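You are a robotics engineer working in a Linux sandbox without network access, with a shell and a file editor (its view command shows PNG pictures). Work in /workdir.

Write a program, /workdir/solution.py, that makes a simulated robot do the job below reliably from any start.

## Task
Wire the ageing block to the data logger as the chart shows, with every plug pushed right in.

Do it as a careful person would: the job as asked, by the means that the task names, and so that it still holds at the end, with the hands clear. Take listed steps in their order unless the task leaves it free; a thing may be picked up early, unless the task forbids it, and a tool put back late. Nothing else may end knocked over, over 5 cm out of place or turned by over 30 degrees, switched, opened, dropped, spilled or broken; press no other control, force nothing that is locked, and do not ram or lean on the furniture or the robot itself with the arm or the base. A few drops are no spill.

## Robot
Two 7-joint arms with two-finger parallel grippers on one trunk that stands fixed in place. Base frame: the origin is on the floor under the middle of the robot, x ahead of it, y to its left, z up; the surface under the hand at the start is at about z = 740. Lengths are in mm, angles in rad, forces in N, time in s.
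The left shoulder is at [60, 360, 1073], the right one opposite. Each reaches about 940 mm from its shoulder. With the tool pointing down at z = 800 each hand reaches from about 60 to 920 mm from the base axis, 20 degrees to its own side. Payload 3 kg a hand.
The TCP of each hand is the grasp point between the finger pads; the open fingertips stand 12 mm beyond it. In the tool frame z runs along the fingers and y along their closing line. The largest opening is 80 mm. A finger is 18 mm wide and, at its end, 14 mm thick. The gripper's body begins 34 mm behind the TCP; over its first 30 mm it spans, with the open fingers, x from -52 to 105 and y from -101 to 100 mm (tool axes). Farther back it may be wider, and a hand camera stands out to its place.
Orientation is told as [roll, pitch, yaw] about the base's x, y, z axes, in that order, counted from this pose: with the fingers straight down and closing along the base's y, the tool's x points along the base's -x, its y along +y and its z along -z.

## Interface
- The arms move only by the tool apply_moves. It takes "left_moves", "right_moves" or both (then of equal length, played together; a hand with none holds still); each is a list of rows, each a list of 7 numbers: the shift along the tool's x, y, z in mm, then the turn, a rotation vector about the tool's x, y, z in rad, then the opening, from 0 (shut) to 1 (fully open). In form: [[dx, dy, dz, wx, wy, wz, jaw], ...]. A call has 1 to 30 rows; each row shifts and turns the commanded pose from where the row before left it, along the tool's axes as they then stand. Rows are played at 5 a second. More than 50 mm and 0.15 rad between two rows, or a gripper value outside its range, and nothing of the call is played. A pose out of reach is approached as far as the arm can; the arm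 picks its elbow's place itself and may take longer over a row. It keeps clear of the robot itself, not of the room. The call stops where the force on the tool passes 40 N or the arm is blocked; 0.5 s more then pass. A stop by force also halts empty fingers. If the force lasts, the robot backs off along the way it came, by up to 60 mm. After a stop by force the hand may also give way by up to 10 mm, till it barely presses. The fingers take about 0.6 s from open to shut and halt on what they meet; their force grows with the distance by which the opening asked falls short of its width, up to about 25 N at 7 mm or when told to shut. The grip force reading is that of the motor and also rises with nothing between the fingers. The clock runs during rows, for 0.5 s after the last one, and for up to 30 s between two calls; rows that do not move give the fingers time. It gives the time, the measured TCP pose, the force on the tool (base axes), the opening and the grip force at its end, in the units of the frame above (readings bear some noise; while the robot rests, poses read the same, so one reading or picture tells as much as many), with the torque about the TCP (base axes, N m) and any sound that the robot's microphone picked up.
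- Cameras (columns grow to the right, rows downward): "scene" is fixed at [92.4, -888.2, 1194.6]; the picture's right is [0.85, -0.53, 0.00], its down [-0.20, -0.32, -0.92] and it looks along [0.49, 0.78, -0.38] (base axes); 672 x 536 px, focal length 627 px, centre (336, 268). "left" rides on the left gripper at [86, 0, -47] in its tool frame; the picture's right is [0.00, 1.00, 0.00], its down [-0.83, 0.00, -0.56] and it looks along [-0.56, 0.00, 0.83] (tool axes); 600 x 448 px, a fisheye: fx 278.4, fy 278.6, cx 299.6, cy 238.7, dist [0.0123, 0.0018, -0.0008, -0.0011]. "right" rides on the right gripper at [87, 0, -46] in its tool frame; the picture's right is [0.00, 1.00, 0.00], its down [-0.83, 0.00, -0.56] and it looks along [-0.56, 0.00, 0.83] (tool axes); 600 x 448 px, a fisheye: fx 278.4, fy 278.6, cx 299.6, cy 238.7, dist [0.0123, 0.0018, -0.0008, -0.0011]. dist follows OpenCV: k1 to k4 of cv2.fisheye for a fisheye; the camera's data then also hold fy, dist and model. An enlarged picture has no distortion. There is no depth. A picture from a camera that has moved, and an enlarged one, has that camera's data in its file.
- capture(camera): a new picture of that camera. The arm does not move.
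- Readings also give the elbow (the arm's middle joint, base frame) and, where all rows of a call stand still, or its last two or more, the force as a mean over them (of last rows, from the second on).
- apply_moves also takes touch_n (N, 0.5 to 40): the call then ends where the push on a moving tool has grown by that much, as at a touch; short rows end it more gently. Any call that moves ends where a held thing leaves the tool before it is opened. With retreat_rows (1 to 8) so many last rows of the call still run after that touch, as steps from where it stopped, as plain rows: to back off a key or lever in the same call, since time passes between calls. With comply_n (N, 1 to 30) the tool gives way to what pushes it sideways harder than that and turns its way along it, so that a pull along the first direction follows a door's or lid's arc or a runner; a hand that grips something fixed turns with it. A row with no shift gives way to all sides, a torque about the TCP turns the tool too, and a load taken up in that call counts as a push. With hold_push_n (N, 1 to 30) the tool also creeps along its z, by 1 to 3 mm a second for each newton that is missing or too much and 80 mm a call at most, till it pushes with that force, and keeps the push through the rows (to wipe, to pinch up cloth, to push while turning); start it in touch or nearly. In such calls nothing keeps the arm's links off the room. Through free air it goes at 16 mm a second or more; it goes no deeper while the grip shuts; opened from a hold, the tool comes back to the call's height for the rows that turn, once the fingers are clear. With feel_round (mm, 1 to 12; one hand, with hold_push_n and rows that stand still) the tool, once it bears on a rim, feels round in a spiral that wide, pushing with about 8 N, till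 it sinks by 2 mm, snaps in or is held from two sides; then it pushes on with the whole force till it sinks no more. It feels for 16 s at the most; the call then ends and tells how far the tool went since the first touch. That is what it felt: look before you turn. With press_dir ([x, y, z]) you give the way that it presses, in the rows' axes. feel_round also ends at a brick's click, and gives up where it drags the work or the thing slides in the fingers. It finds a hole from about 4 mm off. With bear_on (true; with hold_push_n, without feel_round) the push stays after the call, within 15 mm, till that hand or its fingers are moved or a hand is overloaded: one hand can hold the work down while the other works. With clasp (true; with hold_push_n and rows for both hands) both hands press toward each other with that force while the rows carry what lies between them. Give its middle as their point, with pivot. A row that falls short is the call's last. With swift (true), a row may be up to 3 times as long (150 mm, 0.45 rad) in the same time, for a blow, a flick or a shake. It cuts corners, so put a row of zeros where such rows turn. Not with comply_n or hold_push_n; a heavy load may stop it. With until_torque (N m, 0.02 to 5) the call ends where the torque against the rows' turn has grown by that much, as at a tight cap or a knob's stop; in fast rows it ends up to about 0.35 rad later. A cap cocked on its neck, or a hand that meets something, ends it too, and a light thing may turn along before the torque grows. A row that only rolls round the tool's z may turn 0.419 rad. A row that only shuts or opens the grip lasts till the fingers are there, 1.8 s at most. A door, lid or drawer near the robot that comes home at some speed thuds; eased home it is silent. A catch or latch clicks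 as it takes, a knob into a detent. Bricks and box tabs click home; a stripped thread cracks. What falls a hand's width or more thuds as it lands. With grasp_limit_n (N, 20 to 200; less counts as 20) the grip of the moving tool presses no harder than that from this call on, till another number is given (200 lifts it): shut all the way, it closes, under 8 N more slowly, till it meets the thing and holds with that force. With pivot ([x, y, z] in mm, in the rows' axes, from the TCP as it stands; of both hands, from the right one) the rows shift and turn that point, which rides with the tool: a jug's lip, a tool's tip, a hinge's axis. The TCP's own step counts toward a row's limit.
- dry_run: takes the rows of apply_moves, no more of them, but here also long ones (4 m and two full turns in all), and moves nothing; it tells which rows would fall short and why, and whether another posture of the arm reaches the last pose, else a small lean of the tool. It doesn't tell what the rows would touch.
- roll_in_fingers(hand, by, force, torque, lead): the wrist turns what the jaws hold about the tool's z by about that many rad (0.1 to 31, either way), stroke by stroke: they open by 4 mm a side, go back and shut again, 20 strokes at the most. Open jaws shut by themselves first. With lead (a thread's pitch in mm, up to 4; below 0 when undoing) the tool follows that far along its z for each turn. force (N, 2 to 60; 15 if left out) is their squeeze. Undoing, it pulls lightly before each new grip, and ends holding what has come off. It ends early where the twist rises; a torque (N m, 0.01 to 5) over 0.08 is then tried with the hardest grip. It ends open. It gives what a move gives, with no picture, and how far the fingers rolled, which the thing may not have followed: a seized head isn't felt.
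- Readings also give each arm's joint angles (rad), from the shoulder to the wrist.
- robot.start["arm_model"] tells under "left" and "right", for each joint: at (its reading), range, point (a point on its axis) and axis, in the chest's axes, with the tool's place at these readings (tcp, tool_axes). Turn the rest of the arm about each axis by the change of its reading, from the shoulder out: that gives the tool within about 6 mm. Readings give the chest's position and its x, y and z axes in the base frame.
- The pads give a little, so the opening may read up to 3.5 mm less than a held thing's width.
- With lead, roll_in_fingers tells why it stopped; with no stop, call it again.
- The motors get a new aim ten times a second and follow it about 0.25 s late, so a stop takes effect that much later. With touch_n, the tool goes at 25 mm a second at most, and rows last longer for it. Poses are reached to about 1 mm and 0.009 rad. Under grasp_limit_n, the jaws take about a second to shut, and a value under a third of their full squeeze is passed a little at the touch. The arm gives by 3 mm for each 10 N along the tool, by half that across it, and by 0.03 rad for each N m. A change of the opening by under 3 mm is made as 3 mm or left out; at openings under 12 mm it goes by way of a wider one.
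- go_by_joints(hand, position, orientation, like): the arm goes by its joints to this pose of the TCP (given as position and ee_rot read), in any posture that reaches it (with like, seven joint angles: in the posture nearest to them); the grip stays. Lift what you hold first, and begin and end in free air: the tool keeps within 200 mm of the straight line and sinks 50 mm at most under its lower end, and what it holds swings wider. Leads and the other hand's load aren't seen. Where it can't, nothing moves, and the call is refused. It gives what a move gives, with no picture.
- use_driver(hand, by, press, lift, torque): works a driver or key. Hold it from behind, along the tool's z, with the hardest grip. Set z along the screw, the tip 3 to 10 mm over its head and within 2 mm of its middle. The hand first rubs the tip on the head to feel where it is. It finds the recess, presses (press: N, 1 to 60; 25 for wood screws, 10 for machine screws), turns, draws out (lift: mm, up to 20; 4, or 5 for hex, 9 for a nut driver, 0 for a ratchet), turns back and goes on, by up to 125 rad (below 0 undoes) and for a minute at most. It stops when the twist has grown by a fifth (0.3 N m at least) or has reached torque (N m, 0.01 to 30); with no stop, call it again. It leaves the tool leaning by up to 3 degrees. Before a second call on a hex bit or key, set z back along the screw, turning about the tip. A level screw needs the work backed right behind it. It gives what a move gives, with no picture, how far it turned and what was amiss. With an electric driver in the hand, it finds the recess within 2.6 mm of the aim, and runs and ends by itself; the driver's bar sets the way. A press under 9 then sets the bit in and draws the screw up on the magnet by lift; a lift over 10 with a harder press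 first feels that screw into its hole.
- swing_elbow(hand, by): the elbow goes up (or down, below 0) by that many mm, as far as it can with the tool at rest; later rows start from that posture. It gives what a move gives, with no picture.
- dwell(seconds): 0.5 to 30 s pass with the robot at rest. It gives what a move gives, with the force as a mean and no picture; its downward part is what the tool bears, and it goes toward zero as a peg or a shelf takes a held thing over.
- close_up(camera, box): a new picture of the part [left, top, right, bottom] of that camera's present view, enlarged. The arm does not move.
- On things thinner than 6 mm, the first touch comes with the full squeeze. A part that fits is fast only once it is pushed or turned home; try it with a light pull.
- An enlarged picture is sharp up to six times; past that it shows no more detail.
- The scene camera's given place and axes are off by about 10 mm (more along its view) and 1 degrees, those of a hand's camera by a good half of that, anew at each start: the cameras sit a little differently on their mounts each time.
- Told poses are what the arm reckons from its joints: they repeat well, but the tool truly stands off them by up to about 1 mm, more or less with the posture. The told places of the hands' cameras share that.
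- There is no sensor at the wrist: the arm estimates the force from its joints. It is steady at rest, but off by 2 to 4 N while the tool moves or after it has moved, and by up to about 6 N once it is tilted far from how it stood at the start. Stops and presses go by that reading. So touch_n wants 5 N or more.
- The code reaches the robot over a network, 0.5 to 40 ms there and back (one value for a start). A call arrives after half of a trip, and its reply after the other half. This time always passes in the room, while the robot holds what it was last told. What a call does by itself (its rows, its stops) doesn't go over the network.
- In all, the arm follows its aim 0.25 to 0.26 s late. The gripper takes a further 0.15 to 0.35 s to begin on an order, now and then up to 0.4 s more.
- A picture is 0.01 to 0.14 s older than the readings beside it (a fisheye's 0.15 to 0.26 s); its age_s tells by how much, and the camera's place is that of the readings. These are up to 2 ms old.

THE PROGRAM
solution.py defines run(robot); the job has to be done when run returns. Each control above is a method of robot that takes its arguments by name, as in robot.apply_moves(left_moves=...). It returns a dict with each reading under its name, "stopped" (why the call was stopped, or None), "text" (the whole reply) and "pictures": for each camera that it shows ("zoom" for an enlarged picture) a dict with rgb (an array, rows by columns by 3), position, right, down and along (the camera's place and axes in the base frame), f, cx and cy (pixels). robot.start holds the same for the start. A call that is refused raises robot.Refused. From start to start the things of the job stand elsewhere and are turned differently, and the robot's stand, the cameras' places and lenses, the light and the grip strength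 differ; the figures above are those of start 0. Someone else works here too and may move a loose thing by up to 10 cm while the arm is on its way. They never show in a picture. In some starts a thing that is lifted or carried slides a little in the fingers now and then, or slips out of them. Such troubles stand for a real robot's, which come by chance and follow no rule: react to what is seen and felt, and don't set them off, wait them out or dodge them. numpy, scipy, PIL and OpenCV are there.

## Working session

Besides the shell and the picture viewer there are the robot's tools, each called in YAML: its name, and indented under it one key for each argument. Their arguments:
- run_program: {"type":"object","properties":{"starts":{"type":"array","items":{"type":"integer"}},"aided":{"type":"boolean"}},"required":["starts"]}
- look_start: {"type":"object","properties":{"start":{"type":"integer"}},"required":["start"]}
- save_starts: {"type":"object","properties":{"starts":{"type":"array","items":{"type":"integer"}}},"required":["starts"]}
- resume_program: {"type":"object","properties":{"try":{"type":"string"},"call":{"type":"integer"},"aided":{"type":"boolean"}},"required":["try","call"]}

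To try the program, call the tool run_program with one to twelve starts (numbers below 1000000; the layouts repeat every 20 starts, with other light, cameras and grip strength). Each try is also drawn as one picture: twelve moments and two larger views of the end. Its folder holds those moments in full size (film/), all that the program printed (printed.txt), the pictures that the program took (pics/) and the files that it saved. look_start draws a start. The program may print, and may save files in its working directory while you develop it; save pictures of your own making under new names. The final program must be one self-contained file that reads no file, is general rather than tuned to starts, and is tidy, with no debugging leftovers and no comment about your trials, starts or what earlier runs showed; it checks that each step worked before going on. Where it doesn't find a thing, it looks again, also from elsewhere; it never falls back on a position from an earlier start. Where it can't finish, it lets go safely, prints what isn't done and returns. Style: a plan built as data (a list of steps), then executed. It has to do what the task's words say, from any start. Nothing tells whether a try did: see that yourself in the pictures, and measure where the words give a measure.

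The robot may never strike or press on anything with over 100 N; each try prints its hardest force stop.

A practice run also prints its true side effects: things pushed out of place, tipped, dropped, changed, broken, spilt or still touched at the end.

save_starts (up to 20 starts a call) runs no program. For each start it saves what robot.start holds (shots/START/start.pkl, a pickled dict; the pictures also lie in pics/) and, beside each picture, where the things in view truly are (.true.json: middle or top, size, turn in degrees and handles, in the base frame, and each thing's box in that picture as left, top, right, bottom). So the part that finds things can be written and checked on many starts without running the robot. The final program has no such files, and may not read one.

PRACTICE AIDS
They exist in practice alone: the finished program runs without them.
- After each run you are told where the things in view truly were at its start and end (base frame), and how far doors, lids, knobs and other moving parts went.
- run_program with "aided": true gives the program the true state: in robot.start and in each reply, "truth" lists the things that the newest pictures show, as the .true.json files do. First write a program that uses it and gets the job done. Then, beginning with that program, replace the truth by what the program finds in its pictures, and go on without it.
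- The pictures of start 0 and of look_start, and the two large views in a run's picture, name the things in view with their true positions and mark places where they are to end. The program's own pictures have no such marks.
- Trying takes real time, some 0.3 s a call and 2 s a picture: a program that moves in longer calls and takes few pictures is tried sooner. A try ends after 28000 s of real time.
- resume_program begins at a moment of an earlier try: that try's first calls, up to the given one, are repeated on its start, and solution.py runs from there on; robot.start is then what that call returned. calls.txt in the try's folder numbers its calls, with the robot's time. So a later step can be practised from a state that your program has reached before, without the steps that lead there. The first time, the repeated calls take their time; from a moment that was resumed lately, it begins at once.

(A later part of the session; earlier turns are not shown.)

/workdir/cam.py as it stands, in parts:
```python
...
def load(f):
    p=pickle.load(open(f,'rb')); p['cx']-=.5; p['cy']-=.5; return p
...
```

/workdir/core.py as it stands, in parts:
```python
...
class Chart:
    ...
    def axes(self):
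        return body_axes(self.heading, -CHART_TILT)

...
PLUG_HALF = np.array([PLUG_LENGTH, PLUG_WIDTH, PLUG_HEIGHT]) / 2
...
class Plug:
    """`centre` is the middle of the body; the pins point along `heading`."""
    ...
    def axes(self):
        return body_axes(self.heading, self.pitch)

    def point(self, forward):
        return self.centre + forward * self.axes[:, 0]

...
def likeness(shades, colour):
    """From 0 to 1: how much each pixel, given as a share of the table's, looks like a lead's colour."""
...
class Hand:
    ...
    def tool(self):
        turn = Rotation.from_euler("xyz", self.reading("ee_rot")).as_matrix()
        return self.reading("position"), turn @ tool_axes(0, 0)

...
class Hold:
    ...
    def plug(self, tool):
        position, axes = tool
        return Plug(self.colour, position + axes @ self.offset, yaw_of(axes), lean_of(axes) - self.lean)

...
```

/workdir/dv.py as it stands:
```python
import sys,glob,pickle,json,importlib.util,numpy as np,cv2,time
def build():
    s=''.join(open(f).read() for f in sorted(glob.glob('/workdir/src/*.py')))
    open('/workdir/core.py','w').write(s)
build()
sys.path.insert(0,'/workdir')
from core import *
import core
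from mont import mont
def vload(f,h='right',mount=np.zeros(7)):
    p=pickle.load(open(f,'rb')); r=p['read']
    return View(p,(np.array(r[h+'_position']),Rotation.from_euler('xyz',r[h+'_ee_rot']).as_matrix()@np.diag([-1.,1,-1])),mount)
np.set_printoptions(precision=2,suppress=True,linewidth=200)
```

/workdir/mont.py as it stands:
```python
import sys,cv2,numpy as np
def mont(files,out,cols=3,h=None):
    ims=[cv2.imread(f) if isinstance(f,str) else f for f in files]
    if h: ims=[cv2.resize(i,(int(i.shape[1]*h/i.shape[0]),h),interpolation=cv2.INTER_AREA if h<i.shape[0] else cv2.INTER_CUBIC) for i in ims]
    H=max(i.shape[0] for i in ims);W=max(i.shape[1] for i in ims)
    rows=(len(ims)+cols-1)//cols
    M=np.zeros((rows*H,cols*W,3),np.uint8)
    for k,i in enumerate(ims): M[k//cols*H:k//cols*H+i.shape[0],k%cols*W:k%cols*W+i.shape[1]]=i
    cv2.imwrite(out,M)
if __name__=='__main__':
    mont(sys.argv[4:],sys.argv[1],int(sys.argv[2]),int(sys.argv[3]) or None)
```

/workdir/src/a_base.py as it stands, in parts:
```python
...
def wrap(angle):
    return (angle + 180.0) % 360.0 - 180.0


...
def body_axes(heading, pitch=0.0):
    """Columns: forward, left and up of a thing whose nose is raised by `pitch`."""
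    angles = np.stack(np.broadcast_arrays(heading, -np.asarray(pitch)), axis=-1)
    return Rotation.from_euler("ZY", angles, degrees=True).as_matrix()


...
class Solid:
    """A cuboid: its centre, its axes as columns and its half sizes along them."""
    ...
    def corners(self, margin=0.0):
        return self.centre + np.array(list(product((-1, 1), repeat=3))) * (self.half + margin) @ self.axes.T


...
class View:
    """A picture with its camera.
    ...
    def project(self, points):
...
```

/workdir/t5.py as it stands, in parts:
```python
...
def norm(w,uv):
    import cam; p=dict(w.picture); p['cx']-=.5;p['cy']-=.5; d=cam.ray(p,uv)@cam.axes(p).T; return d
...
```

```bash
cd /workdir; cat > lg <<'E'
#!/bin/bash
# lg run from to
sed -n "$2,$3p" /workdir/runs/$1/log.txt | sed 's/stopped in row \([0-9]*\) ([a-z]* hand): the force on the tool changed.*/TOUCH\1/; s/stopped in row \([0-9]*\) ([a-z]* hand): the force on the tool passed its limit at \([0-9]*\).*/FORCE\2/; s/, /,/g' | cut -c1-${4:-170}
E
chmod +x lg; ./lg 022_start10 34 125
```

```text
#33 survey_leads/map_round r 7 [554.2,-436.0,973.3] [0,15,0] F [2.0,0.8,0.9] w 80.0  
#34 survey_leads/map_round capture right
[('connect','green','4'),('connect','green','C'),('connect','red','2'),('connect','red','A'),('connect','blue','D'),('connect','blue','5'),('connect','black','3'),('conne
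== checkpoint 0 call 34
== ('connect','green','4')
#35 find_plugs/map_round r 12 [483.8,-80.4,973.2] [0,15,0] F [0.8,2.3,0.1] w 80.0  
#36 find_plugs/map_round capture right
#37 fetch/pick r 11 [371.4,-469.4,1021.3] [0,0,0] F [0.8,-1.1,-0.3] w 80.0  
#38 fetch/pick l 17 [470.2,-75.7,842.2] [0,-20,-66] F [-0.2,0.5,0.2] w 30.0  
#39 fetch/pick capture left
   pick [472.7 -82.4 746.5] -66.09 [ 0.1 -1.5  0. ] 1.78 0.36
#40 fetch/pick l 4 [469.5,-77.7,781.5] [0,-20,-64] F [-1.6,0.6,0.3] w 30.0  
#41 fetch/pick l 7 [469.8,-77.7,756.9] [0,-20,-64] F [2.1,0.3,1.1] w 30.0  
#42 pick/set_opening l 5 [469.7,-77.8,757.0] [0,-20,-64] F [0.2,0.6,1.4] w 20.8  
#43 insert/carry l 15 [478.5,-220.2,850.1] [0,-20,-2] F [0.3,0.3,-1.1] w 20.8  
#44 connect/insert capture left
#45 connect/insert l 9 [503.9,-221.3,795.9] [0,-20,-2] F [0.6,0.4,0.3] w 20.8  
#46 connect/insert close_up left
   aim 1 [-0.7  0.2 -1. ] plug [ 0.9 -0.1 -4.4] -12.81 0.42
#47 connect/insert l 5 [516.1,-220.7,796.9] [0,-33,-2] F [-2.2,-0.6,-0.9] w 20.8  
#48 connect/insert l 5 [523.4,-221.0,796.6] [0,-33,-1] F [-5.4,0.4,1.7] w 20.8  
   entry 0 0 10.84 False
#49 connect/insert l 4 [523.5,-222.5,796.4] [0,-33,-2] F [-12.2,3.0,1.0] w 20.8  
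   push 6 10.75 -12.29 False
#50 connect/insert l 4 [524.0,-222.8,796.6] [0,-33,-2] F [-18.2,2.5,0.6] w 20.8  
   push 4 10.23 -18.27 False
#51 connect/insert l 5 [528.0,-224.4,797.6] [0,-33,-2] F [-20.5,-0.7,1.3] w 20.8  
   push 2 6.19 -20.47 False
#52 connect/insert l 4 [529.6,-224.1,797.8] [0,-33,-2] F [-21.4,-3.5,1.9] w 20.8  
   push 0 4.59 -21.28 False
#53 connect/insert l 4 [537.3,-222.6,797.7] [0,-33,-2] F [-17.3,-5.4,2.1] w 20.8  
   push -2 -3.07 -17.12 False
#54 connect/insert l 3 [537.3,-222.5,797.6] [0,-33,-2] F [-19.8,-6.2,3.4] w 20.8  
   push -4 -3.07 -19.6 False
#55 connect/insert l 4 [541.2,-221.8,796.7] [0,-33,-2] F [-17.7,-3.0,2.6] w 20.8  
   push -6 -7.04 -17.6 False
#56 insert/let_go l 2 [541.3,-221.7,796.7] [0,-33,-2] F [-18.8,-3.0,2.0] w 20.8  
#57 let_go/set_opening l 5 [551.5,-216.5,795.0] [0,-33,-1] F [0.7,-0.4,-0.7] w 27.2  
#58 insert/let_go l 4 [544.6,-216.3,835.0] [0,-33,-1] F [-0.2,-1.5,-2.0] w 27.2  
#59 insert/confirm l 5 [520.3,-220.6,879.7] [0,-12,-2] F [0.1,-0.3,-0.1] w 27.2  
#60 insert/confirm capture left
   seated green 4 3.24 -0.0
!! connect green 4: the green plug did not stay in socket 4
#61 attempt/recover l 2 [520.3,-220.3,904.7] [0,-12,-2] F [0.6,0.7,-1.5] w 27.2  
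#62 attempt/recover r 1 [371.2,-470.0,1020.6] [0,0,0] F [0.8,-0.7,-0.5] w 80.0  
#63 find_plugs/map_round l 18 [370.5,469.0,1020.9] [0,0,0] F [-1.1,0.5,-0.8] w 27.2  
#64 find_plugs/map_round r 10 [515.5,-232.6,972.4] [0,15,0] F [2.0,0.0,0.1] w 80.0  
#65 find_plugs/map_round capture right
#66 fetch/pick r 7 [536.2,-213.5,840.7] [0,-20,-1] F [-1.0,2.6,-2.1] w 30.0  
#67 fetch/pick capture right
   pick [ 543.3 -213.4  746.5] -1.38 [0.1 0.5 0. ] -0.82 0.5
#68 fetch/pick r 3 [536.1,-212.9,781.2] [0,-20,-2] F [-0.5,-1.6,-1.7] w 30.0  
#69 fetch/pick r 7 [536.5,-212.6,756.3] [0,-20,-2] F [0.0,-0.2,-0.2] w 30.0  
#70 pick/set_opening r 5 [536.5,-212.3,756.2] [0,-20,-2] F [0.2,0.3,-0.3] w 20.8  
#71 insert/carry r 8 [496.2,-233.6,850.3] [0,-20,3] F [0.6,-0.9,0.8] w 20.8  
#72 connect/insert capture right
#73 connect/insert r 9 [521.0,-231.0,794.9] [0,-20,3] F [-0.4,0.7,0.3] w 20.8  
#74 connect/insert close_up right
   aim 1 [-1.1 -0.4 -1.6] plug [ 1.2 -0.  -2.7] -7.15 0.72
#75 connect/insert r 5 [533.9,-230.4,794.5] [0,-27,3] F [-1.6,-0.5,-0.1] w 20.8  
#76 connect/insert r 5 [540.8,-230.6,794.6] [0,-27,3] F [0.4,0.9,0.8] w 20.8 TOUCH5
   entry 0 0 11.98 True
#77 connect/insert r 4 [533.9,-229.8,798.2] [0,-28,3] F [-0.2,0.6,0.5] w 20.8  
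#78 connect/insert r 5 [541.1,-230.3,797.5] [0,-28,3] F [-0.6,0.3,-0.3] w 20.8 TOUCH5
   entry 0 3 11.59 True
#79 connect/insert r 4 [533.5,-229.8,791.9] [0,-27,3] F [1.0,-1.8,-1.6] w 20.8  
#80 connect/insert r 6 [542.2,-230.3,791.3] [0,-27,3] F [-0.5,-0.8,-1.3] w 20.8 TOUCH6
   entry 0 -3 10.64 True
#81 connect/insert r 4 [544.6,-230.6,790.3] [0,-27,2] F [-7.0,-3.4,-6.6] w 20.8  
   push 6 8.19 -7.15 False
#82 connect/insert r 4 [546.5,-231.2,790.1] [0,-27,3] F [-7.1,-4.0,-7.9] w 20.8  
   push 4 6.32 -7.28 False
#83 connect/insert r 4 [549.5,-231.8,790.7] [0,-27,2] F [-8.0,-6.0,-10.7] w 20.8  
   push 2 3.33 -8.27 False
#84 connect/insert r 4 [551.4,-231.0,791.0] [0,-27,2] F [-8.0,-6.6,-10.9] w 20.8  
   push 0 1.39 -8.3 False
#85 connect/insert r 4 [555.2,-228.9,790.9] [0,-27,2] F [-7.6,-4.9,-11.3] w 20.8  
   push -2 -2.49 -7.82 False
#86 connect/insert r 3 [557.2,-229.7,792.4] [0,-27,2] F [-7.9,-5.0,-10.8] w 20.8  
   push -4 -4.45 -8.12 False
#87 connect/insert r 3 [558.6,-229.3,791.4] [0,-28,3] F [-8.1,-5.0,-10.3] w 20.8  
   push -6 -5.92 -8.32 False
#88 insert/let_go r 2 [558.6,-229.3,791.4] [0,-28,3] F [-8.0,-5.1,-10.3] w 20.8  
#89 let_go/set_opening r 5 [561.7,-226.4,795.3] [0,-28,3] F [-2.0,0.6,-1.1] w 27.2  
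#90 insert/let_go r 4 [554.1,-227.3,835.3] [0,-28,3] F [-0.9,1.4,-1.7] w 27.2  
#91 insert/confirm r 5 [535.8,-229.7,881.0] [0,-12,3] F [0.0,2.3,0.4] w 27.2  
#92 insert/confirm capture right
   seated green 4 4.24 0.01
!! connect green 4: the green plug did not stay in socket 4
#93 attempt/recover l 1 [369.1,469.9,1020.7] [0,0,0] F [0.9,-0.2,-1.1] w 27.2  
#94 attempt/recover r 2 [535.7,-229.0,905.8] [0,-12,3] F [1.0,0.5,0.2] w 27.2  
#95 find_plugs/map_round r 6 [530.6,-235.9,973.7] [0,14,0] F [0.4,-0.8,0.2] w 79.6  
```

```bash
cd /workdir && cat > rp.py <<'E'
from dv import *
class Tr:
    def __init__(s,run):
        s.run=run; f=open(f'/workdir/runs/{run}/rec.pkl','rb'); R=[]
        while 1:
            try: R.append(pickle.load(f))
            except Exception: break
        st=sorted((pickle.load(open(p,'rb')) for p in glob.glob(f'/workdir/runs/{run}/state_*.pkl')),key=lambda x:x[0])
        s.states=st; s.off=0
        l=next(l for l in open(f'/workdir/runs/{run}/log.txt') if l.startswith('#')); s.off=int(l.split()[0][1:])-1
        s.R={i+s.off:r for i,r in enumerate(R)}
    def bench(s,n): return [b for k,b in s.states if k<=n][-1] if s.states[0][0]<=n else s.states[0][1]
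    def view(s,n):
        name,k,o=s.R[n]; h=s.bench(n).hands[k['camera']]
        pic=o['pictures']['zoom' if name=='close_up' else k['camera']]; cam=View(pic); off,turn=h.tool_from_camera
        return View(pic,(cam.position+off@cam.axes,cam.axes.T@turn),h.mount),h
    def truth(s,n,name=''): return [t for t in s.R[n][2].get('truth',[]) if name in t['name']]
    def pics(s): return [n for n,r in s.R.items() if r[0] in('capture','close_up')]
def bgr(v): return np.ascontiguousarray(v.rgb[...,::-1])
def draw(im,v,plug,col=(0,255,255),z=1):
    C=Solid(plug.centre,plug.axes,PLUG_HALF).corners()
    for i in range(8):
        for b in(1,2,4):
            if i&b==0: cv2.line(im,*[tuple(np.int32((v.project(C[j])+.5)*z*16-8)) for j in(i,i|b)],col,1,cv2.LINE_AA,4)
def tplug(t):
    p=Plug(t['name'].split()[0],np.array(t['centre']),wrap(t['yaw']+90),t['tilt']-90.); p.centre=p.point(-4); return p
def gam(im,g=.7): return np.uint8(255*(im/255)**g)
E
cat > t12.py <<'E'
from rp import *
T=Tr('022_start10'); ims=[]
for n in [n for n in T.pics() if T.R[n][0]=='close_up' and n>34][:12]:
    v,h=T.view(n); im=gam(bgr(v))
    P=[tplug(t) for t in T.truth(n,'plug') if np.linalg.norm(t['centre']-v.tool[0])<20]
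    for p in P:
        print(n,h.name,p.colour,(p.centre-v.tool[0])@body_axes(p.heading),p.pitch,'cam',(v.position-v.tool[0])@body_axes(p.heading)); draw(im,v,p)
    ims.append(im)
mont(ims,'v/m.png',4,360)
E
python t12.py; grep -E "aim" runs/022_start10/log.txt | head -12
```

```text
46 left green [  5.7    0.44 -11.13] 0.0 cam [-100.48    4.02   15.1 ]
74 right green [ 7.23  0.08 -9.85] 1.0 cam [-85.47  -0.89   4.41]
105 right green [ 6.2  -0.52 -6.27] -11.0 cam [-85.46  -1.14   4.54]
132 right green [ 6.4  -0.22 -9.1 ] 0.0 cam [-85.39  -1.95   5.45]
219 right red [  7.23  -0.1  -10.02] 0.0 cam [-85.43  -1.17   5.17]
250 right red [ 7.05 -0.05 -9.42] 0.0 cam [-85.45  -1.78   4.65]
339 right red [ 6.99  0.53 -4.12] -17.0 cam [-85.46  -0.93   4.67]
373 right red [ 7.45 -0.17 -9.94] -1.0 cam [-85.41  -1.55   5.44]
413 left red [ 5.59  0.14 -9.42] -1.0 cam [-100.39    5.01   15.44]
457 left red [  6.58   0.58 -10.3 ] 0.0 cam [-100.44    5.21   15.03]
492 left blue [  6.67   0.25 -10.  ] 0.0 cam [-100.38    4.49   15.53]
530 left blue [ 5.87 -0.04 -9.93] 0.0 cam [-100.36    4.34   15.82]
   aim 1 [-0.7  0.2 -1. ] plug [ 0.9 -0.1 -4.4] -12.81 0.42
   aim 1 [-1.1 -0.4 -1.6] plug [ 1.2 -0.  -2.7] -7.15 0.72
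   aim 1 [-1.2  0.3 -1.6] plug [ 2.9 -0.   4. ] -1.65 0.83
   aim 1 [-1.3 -0.1 -1.7] plug [-0.1  0.1 -3.7] -12.21 0.7
   aim 1 [-1.6  0.4 -1.9] plug [ 0.5 -0.  -2.8] -7.85 0.83
   aim 1 [-1.5  0.1 -2. ] plug [ 0.7  0.  -2.3] -7.81 0.81
   aim 1 [-1.3 -0.2 -1.7] plug [1.4 0.4 7.1] -0.27 0.61
   aim 1 [-1.   0.3 -1.2] plug [ 0.2 -0.1 -2.8] -8.51 0.84
   aim 1 [-1.1  0.8 -1.6] plug [ 0.9 -0.1 -4.5] -13.04 0.56
   aim 1 [-1.1  0.6 -1.6] plug [ 2.8 -0.1 -5.5] -12.9 0.55
   aim 1 [-1.   0.3 -1.4] plug [ 3.1  0.  -5.6] -13.14 0.5
   aim 1 [-1.3 -0.2 -1.7] plug [ 0.2 -0.  -4.3] -13.02 0.44
```

View /workdir/v/m.png

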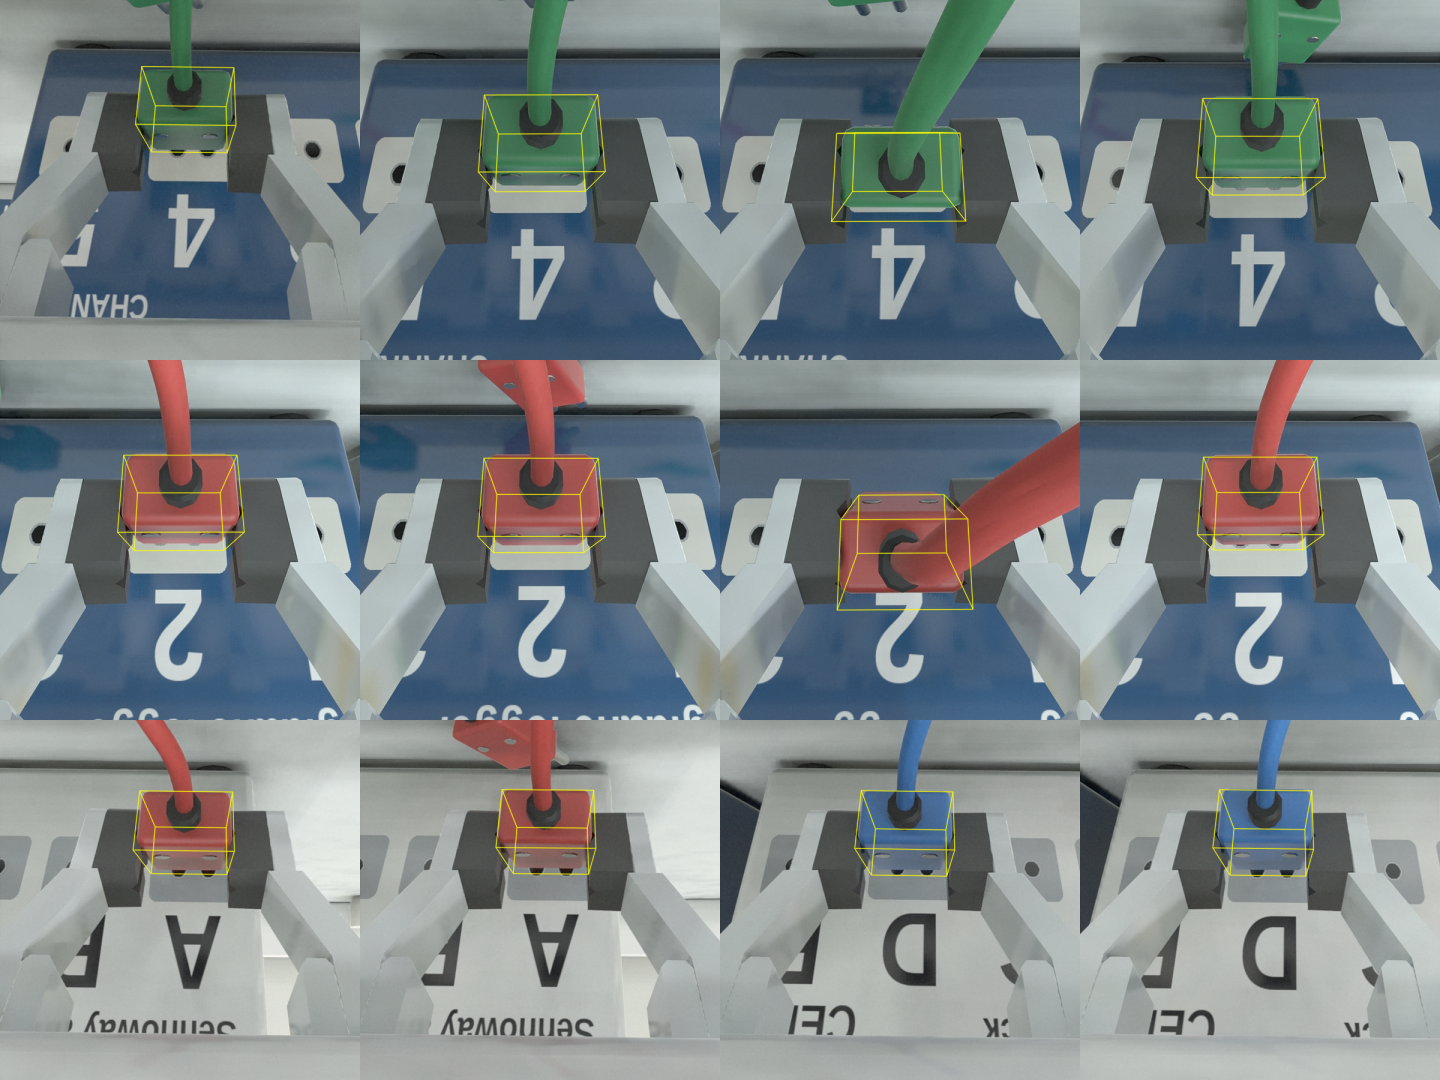

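```bash
cd /workdir && cat > t12.py <<'E'
from rp import *
T=Tr('022_start10'); ims=[]
N=[n for n in T.pics() if T.R[n][0]=='close_up' and n>34]
for n in N[:2]+N[4:5]+N[10:11]+N[-8:]:
    v,h=T.view(n); im=gam(bgr(v))
    P=[tplug(t) for t in T.truth(n,'plug') if np.linalg.norm(t['centre']-v.tool[0])<20]
    for p in P:
        print(n,h.name,p.colour,(p.centre-v.tool[0])@body_axes(p.heading),p.pitch)
        L=likeness(v.rgb/h.shade,p.colour); im=np.hstack([im,cv2.cvtColor(np.uint8(255*L**.5),cv2.COLOR_GRAY2BGR)])
        c=np.int32(v.project(p.centre)); W=v.rgb.shape[1]
        ims.append(np.hstack([im[c[1]-85:c[1]+85,o+c[0]-110:o+c[0]+110] for o in(0,W)]))
print(v.rgb.shape)
mont(ims,'v/m.png',3,250)
E
python t12.py
```

```text
46 left green [  5.7    0.44 -11.13] 0.0
74 right green [ 7.23  0.08 -9.85] 1.0
219 right red [  7.23  -0.1  -10.02] 0.0
492 left blue [  6.67   0.25 -10.  ] 0.0
654 right blue [  5.77   0.51 -10.74] -1.0
694 right blue [  5.83   0.5  -11.63] 5.0
719 right black [  6.73   0.41 -10.24] 0.0
751 right black [ 7.08  0.01 -9.67] 0.0
778 right black [ 8.2   0.21 -9.82] -2.0
833 right black [ 8.66 -0.68 -9.94] 0.0
887 left yellow [  6.06  -0.14 -10.17] 0.0
919 left yellow [ 6.94 -0.75 -6.83] -11.0
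(600, 600, 3)
```

View /workdir/v/m.png

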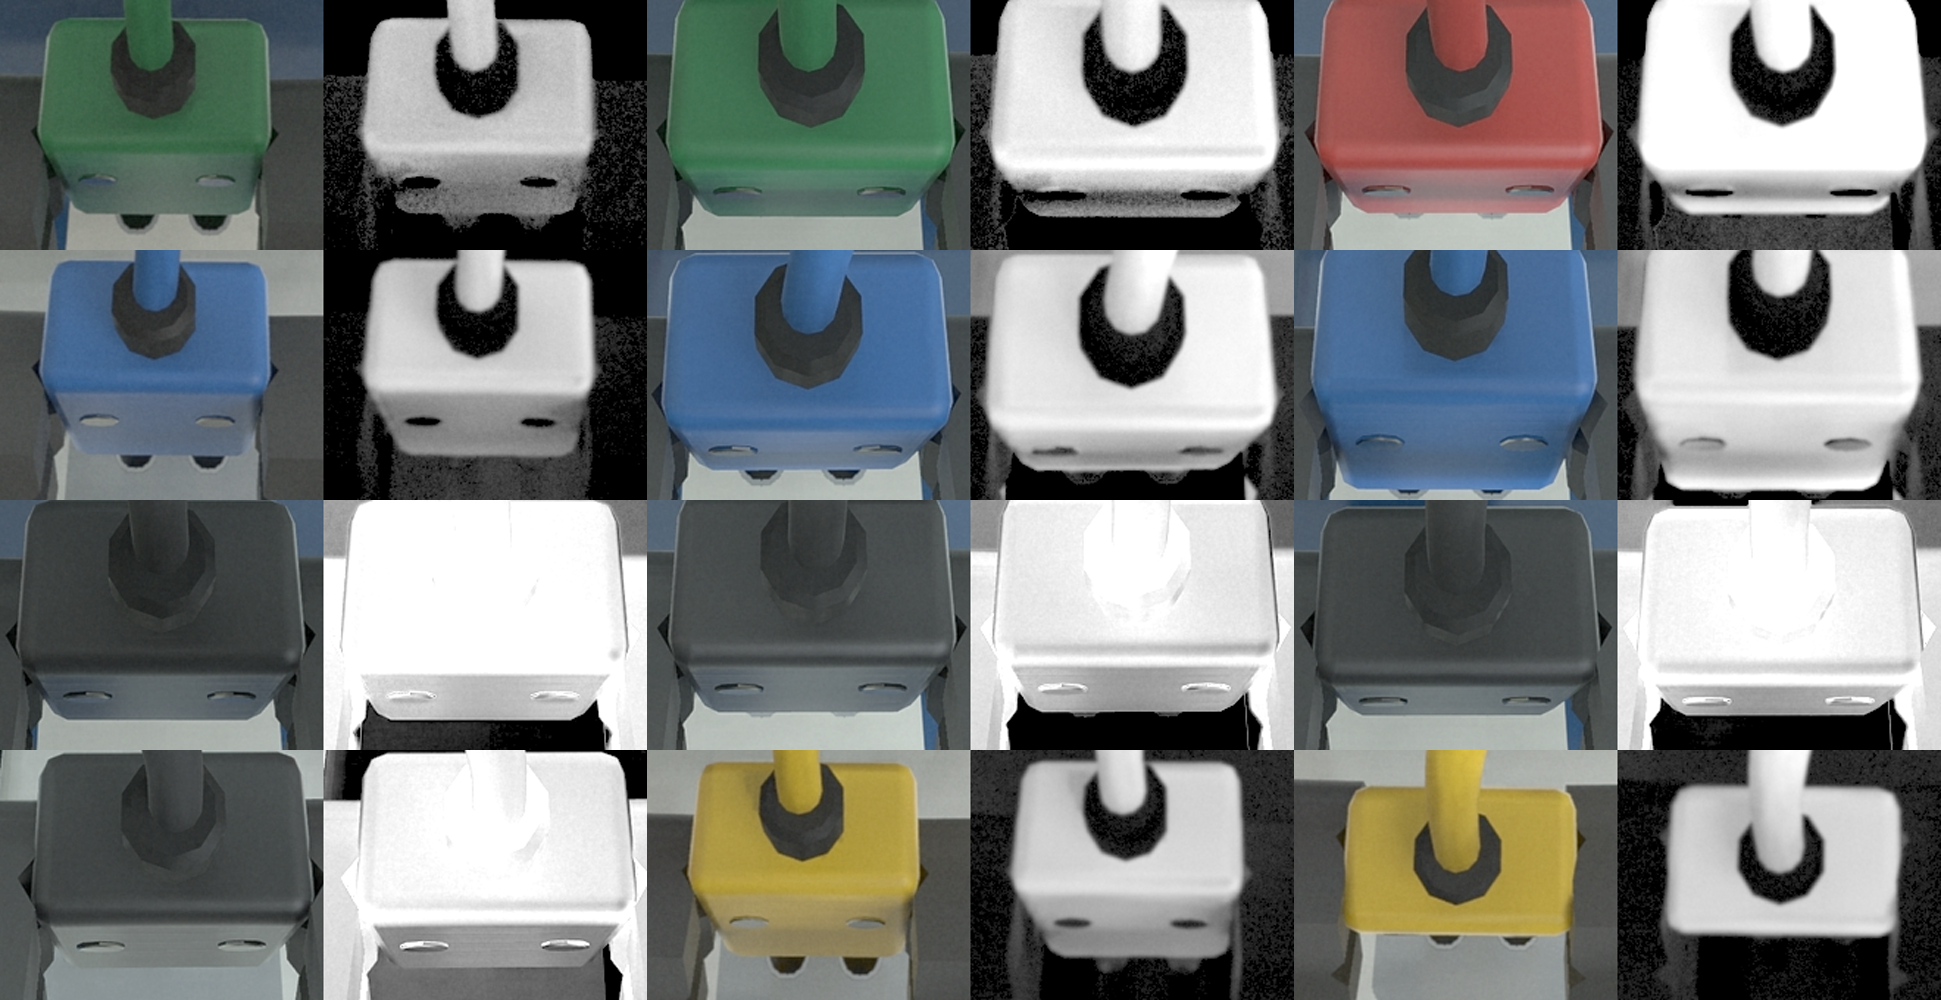

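```bash
cd /workdir && ls && wc -l src/*.py && cat src/a_base.py
```

```text
__pycache__
aid1.py
ba0.py
cam.py
core.py
data
devlib.py
devrun.py
dv.py
lay.py
lg
mont.py
obs.pkl
pics
rec.py
rp.py
runs
shots
solution.py
src
start0
t1.py
t10.py
t11.py
t12.py
t2.py
t3.py
t4.py
t5.py
t6.py
t7.py
t8.py
t9.py
v
x0.npy
  218 src/a_base.py
  171 src/b_boxes.py
   83 src/c_chart.py
  177 src/d_leads.py
  141 src/e_hand.py
  196 src/f_bench.py
  348 src/g_wiring.py
 1334 total
"""Wire the ageing block to the data logger as the wiring chart shows.

Lengths are in mm and angles in degrees unless a name says otherwise.  A heading
is a direction on the table: 0 is straight ahead of the robot, 90 to its left.
"""
from dataclasses import dataclass, replace
from itertools import islice, product

import cv2
import numpy as np
from scipy.optimize import least_squares
from scipy.spatial.transform import Rotation

TABLE = 740.0
UP = np.array([0.0, 0.0, 1.0])

# Each lead's colour as a share of the table top's red, green and blue.
COLOURS = {"red": (0.98, 0.31, 0.28), "yellow": (1.52, 1.18, 0.32), "green": (0.29, 0.68, 0.41),
           "blue": (0.34, 0.64, 1.13), "black": (0.26, 0.25, 0.26)}

BOX_WIDTH, BOX_DEPTH, BOX_HEIGHT = 210.0, 120.0, 100.0
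SOCKET_HEIGHT, SOCKET_PITCH = 45.0, 40.0

PLUG_LENGTH, PLUG_WIDTH, PLUG_HEIGHT = 34.0, 22.0, 13.0
PIN_LENGTH, RELIEF_LENGTH = 15.0, 7.0

PAD_THICKNESS = 8.45
PAD_TIP_EDGE = np.array([8.5, 0.0, 11.5])  # the pads' edge that the camera sees, tool frame


class Trouble(Exception):
    """A step did not work; the message says what was seen or felt."""


# ---------------------------------------------------------------- geometry

def ahead(heading):
    return np.array([np.cos(np.radians(heading)), np.sin(np.radians(heading)), 0.0])


def leftward(heading):
    return ahead(heading + 90.0)


def bearing(vector):
    return float(np.degrees(np.arctan2(vector[1], vector[0])))


def wrap(angle):
    return (angle + 180.0) % 360.0 - 180.0


def at_height(point, height):
    """The point that lies `height` above the table, over `point`."""
    return np.array([point[0], point[1], TABLE + height])


def body_axes(heading, pitch=0.0):
    """Columns: forward, left and up of a thing whose nose is raised by `pitch`."""
    angles = np.stack(np.broadcast_arrays(heading, -np.asarray(pitch)), axis=-1)
    return Rotation.from_euler("ZY", angles, degrees=True).as_matrix()


def tool_axes(yaw, lean):
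    """Fingers down, tipped toward `yaw` by `lean`; the camera trails behind them."""
    return body_axes(yaw, lean) @ np.diag([-1.0, 1.0, -1.0])


def yaw_of(axes):
    return wrap(bearing(axes[:, 1]) - 90.0)


def lean_of(axes):
    return float(np.degrees(np.arctan2(axes[:, 2] @ ahead(yaw_of(axes)), -axes[2, 2])))


@dataclass
class Solid:
    """A cuboid: its centre, its axes as columns and its half sizes along them."""
    centre: np.ndarray
    axes: np.ndarray
    half: np.ndarray

    @classmethod
    def spanning(cls, origin, axes, low, high):
        low, high = np.array(low, float), np.array(high, float)
        return cls(origin + axes @ (low + high) / 2, axes, (high - low) / 2)

    def corners(self, margin=0.0):
        return self.centre + np.array(list(product((-1, 1), repeat=3))) * (self.half + margin) @ self.axes.T


def least_gap(ours, theirs):
    """The smallest gap between two sets of cuboids; negative where they overlap."""
    (centre_a, axes_a, half_a), (centre_b, axes_b, half_b) = (
        [np.array([getattr(solid, part) for solid in solids]) for part in ("centre", "axes", "half")]
        for solids in zip(*product(ours, theirs)))
    rows_a, rows_b = axes_a.transpose(0, 2, 1), axes_b.transpose(0, 2, 1)
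    crossed = np.cross(rows_a[:, :, None], rows_b[:, None]).reshape(-1, 9, 3)
    lines = np.concatenate([rows_a, rows_b, crossed], axis=1)
    apart = (np.abs(lines @ (centre_a - centre_b)[..., None]) - np.abs(lines @ axes_a) @ half_a[..., None]
             - np.abs(lines @ axes_b) @ half_b[..., None])[..., 0]
    length = np.linalg.norm(lines, axis=-1)
    return float(np.where(length > 1e-3, apart / np.maximum(length, 1e-3), -np.inf).max(axis=1).min())


# ---------------------------------------------------------------- pictures

class View:
    """A picture with its camera.

    `tool` is the hand's position and axes at the time.  `mount` tells how the camera differs
    from its told data: a shift, a turn and a change of focal length.
    """

    def __init__(self, picture, tool=None, mount=np.zeros(7)):
        self.picture, self.tool = picture, tool
        self.rgb = picture["rgb"]
        told = np.array([picture[name] for name in ("right", "down", "along")], float)
        self.position = np.array(picture["position"], float) + mount[:3] @ told
        self.axes = Rotation.from_rotvec(mount[3:6]).as_matrix() @ told
        self.axes[:2] *= 1.0 + mount[6]
        self.focal = np.array([picture["f"], picture.get("fy", picture["f"])])
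        self.centre = np.array([picture["cx"], picture["cy"]]) - 0.5
        self.bend = [*picture["dist"][::-1], 1.0] if picture.get("model") == "fisheye" else None

    def remounted(self, mount):
        return View(self.picture, self.tool, mount)

    def project(self, points):
        local = (np.asarray(points, float) - self.position) @ self.axes.T
        if self.bend is None:
            gain = 1.0 / np.maximum(local[..., 2], 1e-3)
        else:
            radius = np.hypot(local[..., 0], local[..., 1]) + 1e-9
            angle = np.arctan2(radius, local[..., 2])
            gain = angle * np.polyval(self.bend, angle ** 2) / radius
        return self.centre + self.focal * local[..., :2] * gain[..., None]

    def shows(self, points):
        """Which points fall inside the picture."""
        pixels = self.project(points)
        inside = ((pixels > 1) & (pixels < np.array(self.rgb.shape[1::-1]) - 2)).all(-1)
        return inside & (np.linalg.norm((pixels - self.centre) / self.focal, axis=-1) < 1.03
                         if self.bend else True)

    def sample(self, points, image=None):
        """The picture, or an image made from it, at a two-dimensional array of points."""
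        image = self.rgb if image is None else image
        return cv2.remap(image.astype(np.float32), self.project(points).astype(np.float32), None, cv2.INTER_LINEAR)

    def covered(self, solids):
        """An image that is 1 where the cuboids stand."""
        image, shares = np.zeros(self.rgb.shape[:2], np.uint8), np.linspace(0, 1, 7)[:, None, None, None]
        for solid in solids:
            corners = solid.corners(2.0)
            points = shares * corners[:, None] + (1 - shares) * corners
            if ((points - self.position) @ self.axes[2]).min() > 0:
                cv2.fillConvexPoly(image, cv2.convexHull(np.int32(self.project(points).reshape(-1, 2))), 1)
        return image

    def miss(self, point, pixel):
        """How far, in mm across the line of sight, `point` is from where it was seen."""
        distance = np.linalg.norm(np.asarray(point) - self.position, axis=-1)
        return (self.project(point) - pixel) / self.focal * distance[..., None]


def grid(middle, across, down, width, height, scale):
    """The points of a flat rectangle, `scale` of them to the mm, as rows by columns."""
    columns, rows = (
        (np.arange(count) - (count - 1) / 2) / scale
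        for count in (round(width * scale), round(height * scale)))
    return middle + columns[None, :, None] * across + rows[:, None, None] * down


def grey(image):
    return image.mean(axis=-1, dtype=np.float32)


def best_match(image, template):
    """(score, offset): where `template` fits best, in pixels from the image's middle."""
    checks = np.indices(image.shape).sum(axis=0) % 2  # keeps blank areas from scoring by chance
    scores = cv2.matchTemplate(image + checks.astype(np.float32), template, cv2.TM_CCOEFF_NORMED)
    _, score, _, (column, row) = cv2.minMaxLoc(scores)
    if not (0 < row < scores.shape[0] - 1 and 0 < column < scores.shape[1] - 1):
        return 0.0, np.zeros(2)
    peak = [index + vertex(*line) for index, line in (
        (column, scores[row, column - 1:column + 2]), (row, scores[row - 1:row + 2, column]))]
    return score, peak - (np.array(scores.shape[::-1]) - 1) / 2


def vertex(before, peak, after):
    """Where a parabola through three samples peaks, counted from the middle one."""
    return 0.5 * (before - after) / np.minimum(before - 2 * peak + after, -1e-9)


def spot(view, point, across, down, template, scale, reach):
    """(score, point): where a flat pattern is, on its plane and within `reach` of `point`."""
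    width, height = np.array(template.shape[::-1]) / scale + 2 * reach
    image = grey(view.sample(grid(point, across, down, width, height, scale)))
    score, (right, below) = best_match(image, template)
    return score, point + (right * across + below * down) / scale


def sweep(view, pattern, scale, planes, margins):
    """(score, point, heading): the plane, of (point, heading, down) ones, that shows `pattern` best."""
    best = (0.0, None, 0.0)
    for point, heading, down in planes:
        score, seen = spot(view, point, -leftward(heading), down, pattern, scale, np.array(margins))
        if score > best[0]:
            best = (score, seen, heading)
    return best


def shrunk(image, factor):
    return cv2.resize(image.astype(np.float32), None, fx=factor, fy=factor, interpolation=cv2.INTER_AREA)
```

```bash
cd /workdir && cat src/b_boxes.py
```

```text
# ---------------------------------------------------------------- the two boxes

FACE_SCALE = 3.0    # pixels to the mm in patterns of a box's face
SWEEP_SCALE = 0.7   # the same while searching for a box
LABEL_RISE = 25.0   # from a socket up to the middle of its label
FACE_RISE = 12.0    # and to the middle of the strip that holds both


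def socket_pattern(shades):
    """One pitch of a socket row; `shades` are the greys of face, plate and holes."""
    points = grid(np.zeros(2), np.array([1, 0]), np.array([0, 1]), SOCKET_PITCH, 28, 4 * FACE_SCALE)
    side, rise = np.abs(points[..., 0]), np.abs(points[..., 1])
    face, plate, hole = shades
    image = np.select([np.hypot(side - 5.5, rise) < 2.8, (side < 16) & (rise < 11)], [hole, plate], face)
    return cv2.GaussianBlur(shrunk(image, 0.25), (0, 0), 0.4 * FACE_SCALE)


@dataclass
class Box:
    """The ageing block or the logger; `middle` is its third socket, `heading` points into it."""
    name: str
    sockets: str
    shades: tuple
    clutter: float = 0.0            # height of the things on its lid
    middle: np.ndarray = None
    heading: float = 0.0
    face: np.ndarray = None         # how its sockets and labels look

    def socket(self, label):
        return self.middle + (2 - self.sockets.index(label)) * SOCKET_PITCH * leftward(self.heading)

    def seat(self, label, colour=None, gap=0.0):
        """A plug on a socket's axis, its body `gap` from the face."""
        return Plug(colour, self.socket(label) - (PLUG_LENGTH / 2 + gap) * ahead(self.heading), self.heading)

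    @property
    def centre(self):
        return self.middle + BOX_DEPTH / 2 * ahead(self.heading)

    def placed(self, x, y, heading, height=TABLE + SOCKET_HEIGHT):
        return replace(self, middle=np.array([x, y, height]), heading=heading)

    def stroke(self, way, left, length):
        """(start, end) of the fingers' stroke on the top edge: from the front if `way` is 1, from behind if -1."""
        along = way * ahead(self.heading)
        start = Pose(at_height(self.centre + left * leftward(self.heading) - (BOX_DEPTH / 2 + 20) * along, 86),
                     self.heading, -12.0 * way)
        return start, start.shifted((length + 12) * along + 0.25 * length * max(way, 0) * UP)

    def pushed(self, way, left, length):
        """Where a short stroke leaves it."""
        turn = -way * length * left / (left ** 2 + 90.0 ** 2)
        centre = self.centre + (way * length + turn * left) * ahead(self.heading) - 25 * way * turn * leftward(self.heading)
        heading = self.heading + np.degrees(turn)
        return self.placed(*(centre - BOX_DEPTH / 2 * ahead(heading))[:2], heading)

    def solids(self):
        """The casing, and the things on its lid, which stand back from its face."""
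        foot, axes, side = at_height(self.middle, 0), body_axes(self.heading), BOX_WIDTH / 2
        return [Solid.spanning(foot, axes, (0, -side, 0), (BOX_DEPTH, side, BOX_HEIGHT)),
                Solid.spanning(foot, axes, (30, -side, 0), (BOX_DEPTH, side, BOX_HEIGHT + self.clutter))]

    def learn_face(self, view):
        self.face = grey(view.sample(grid(self.middle + FACE_RISE * UP, -leftward(self.heading), -UP,
                                          5 * SOCKET_PITCH, 52, FACE_SCALE)))

    def label_pattern(self, label):
        cell = np.hsplit(self.face, 5)[self.sockets.index(label)]
        margin = round(5 * FACE_SCALE)
        return cell[:round(26 * FACE_SCALE), margin:-margin]

    def marks(self):
        """(socket, rise, pattern) for everything on the face that can be spotted."""
        plate = socket_pattern(self.shades)
        for label in self.sockets:
            yield label, 0.0, plate
            if self.face is not None:
                yield label, LABEL_RISE, self.label_pattern(label)


def sightings(box, view, reach):
    """(socket, rise, pixel) for each plate and label that the picture shows clearly."""
    found = []
    for label, rise, pattern in box.marks():
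        point = box.socket(label) + rise * UP
        if view.shows(point):
            score, seen = spot(view, point, -leftward(box.heading), -UP, pattern, FACE_SCALE, reach)
            if score > 0.8:
                found.append((label, rise, view.project(seen)))
    return found


def mark_misses(box, view, seen):
    points = np.array([box.socket(label) + rise * UP for label, rise, _ in seen])
    return view.miss(points, np.array([pixel for *_, pixel in seen]))


def refine_box(box, view, reaches=(9.0, 4.0), least=4):
    """The box as this picture shows it, near where it is thought to be; None if it isn't there."""
    for reach in reaches:
        seen = sightings(box, view, reach)
        if len(seen) < least:
            return None
        guess = np.array([*box.middle[:2], box.heading, TABLE + SOCKET_HEIGHT])

        def misses(values):
            return np.r_[mark_misses(box.placed(*values), view, seen).ravel(),
                         (values - guess) * [0.02, 0.02, 0.05, 0.1]]

        box = box.placed(*least_squares(misses, guess, loss="soft_l1", f_scale=0.3).x)
    agree = np.linalg.norm(mark_misses(box, view, seen), axis=1) < 0.8
    return box if agree.sum() >= max(least, 0.7 * len(seen)) else None


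def search_box(box, view):
    """The box, wherever on the bench this picture shows it; None if it doesn't."""
    pattern, rise = (np.tile(socket_pattern(box.shades), 5), 0.0) if box.face is None else (box.face, FACE_RISE)
    pattern = shrunk(pattern, SWEEP_SCALE / FACE_SCALE)
    point, heading = at_height((660, 0), SOCKET_HEIGHT + rise), 0.0
    for depths, turns, breadth in ((range(-240, 241, 12), range(-36, 37, 6), 350),
                                   (range(-16, 17, 4), range(-6, 7, 2), 15)):
        planes = [(point + [depth, 0, 0], heading + turn, -UP) for depth, turn in product(depths, turns)]
        _, point, heading = sweep(view, pattern, SWEEP_SCALE, planes, (breadth, 12))
        if point is None:
            return None
    return refine_box(box.placed(*point[:2], heading, point[2] - rise), view, least=5)


# ---------------------------------------------------------------- the hand cameras

def pad_corners(view, opening):
    """(point, pixel) for the outer tip corner of each finger pad; None if they don't stand out."""
    position, axes = view.tool
    scale, found = 4.0, []
    for side in (-1, 1):
        pattern = np.ones((16 * 4, 9 * 4), np.float32)
        pattern[4 * 4:, :5 * 4] = 0
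        corner = position + axes @ (PAD_TIP_EDGE + [0, side * (opening / 2 + PAD_THICKNESS), 0])
        outward, down = side * axes[:, 1], -axes[:, 2]
        to_middle = 4 * down - 0.5 * outward
        score, seen = spot(view, corner + to_middle, outward, down,
                           cv2.GaussianBlur(pattern, (0, 0), 1.5), scale, 32)
        if score < 0.8:
            return None
        found.append((corner, view.project(seen - to_middle)))
    return found


def fit_mount(pad_view, pads, face_views, boxes):
    """(mount, boxes, error): the camera's seat that explains both the pads and the socket rows.

    `face_views` holds (view, sightings of each box).
    """
    def unpack(values):
        places = values[7:].reshape(-1, 3)
        return values[:7], [box.placed(*place) for box, place in zip(boxes, places)]

    def misses(values):
        mount, placed = unpack(values)
        parts = [3.0 * pad_view.remounted(mount).miss(*map(np.array, zip(*pads))).ravel(),
                 mount * np.repeat([0.01, 10.0, 5.0], [3, 3, 1])]
        for view, seen in face_views:
            parts += [mark_misses(box, view.remounted(mount), marks).ravel()
                      for box, marks in zip(placed, seen) if marks]
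        return np.concatenate(parts)

    guess = np.concatenate([np.zeros(7), *[[*box.middle[:2], box.heading] for box in boxes]])
    result = least_squares(misses, guess, x_scale="jac")
    return *unpack(result.x), float(np.sqrt(np.mean(result.fun ** 2)))
```

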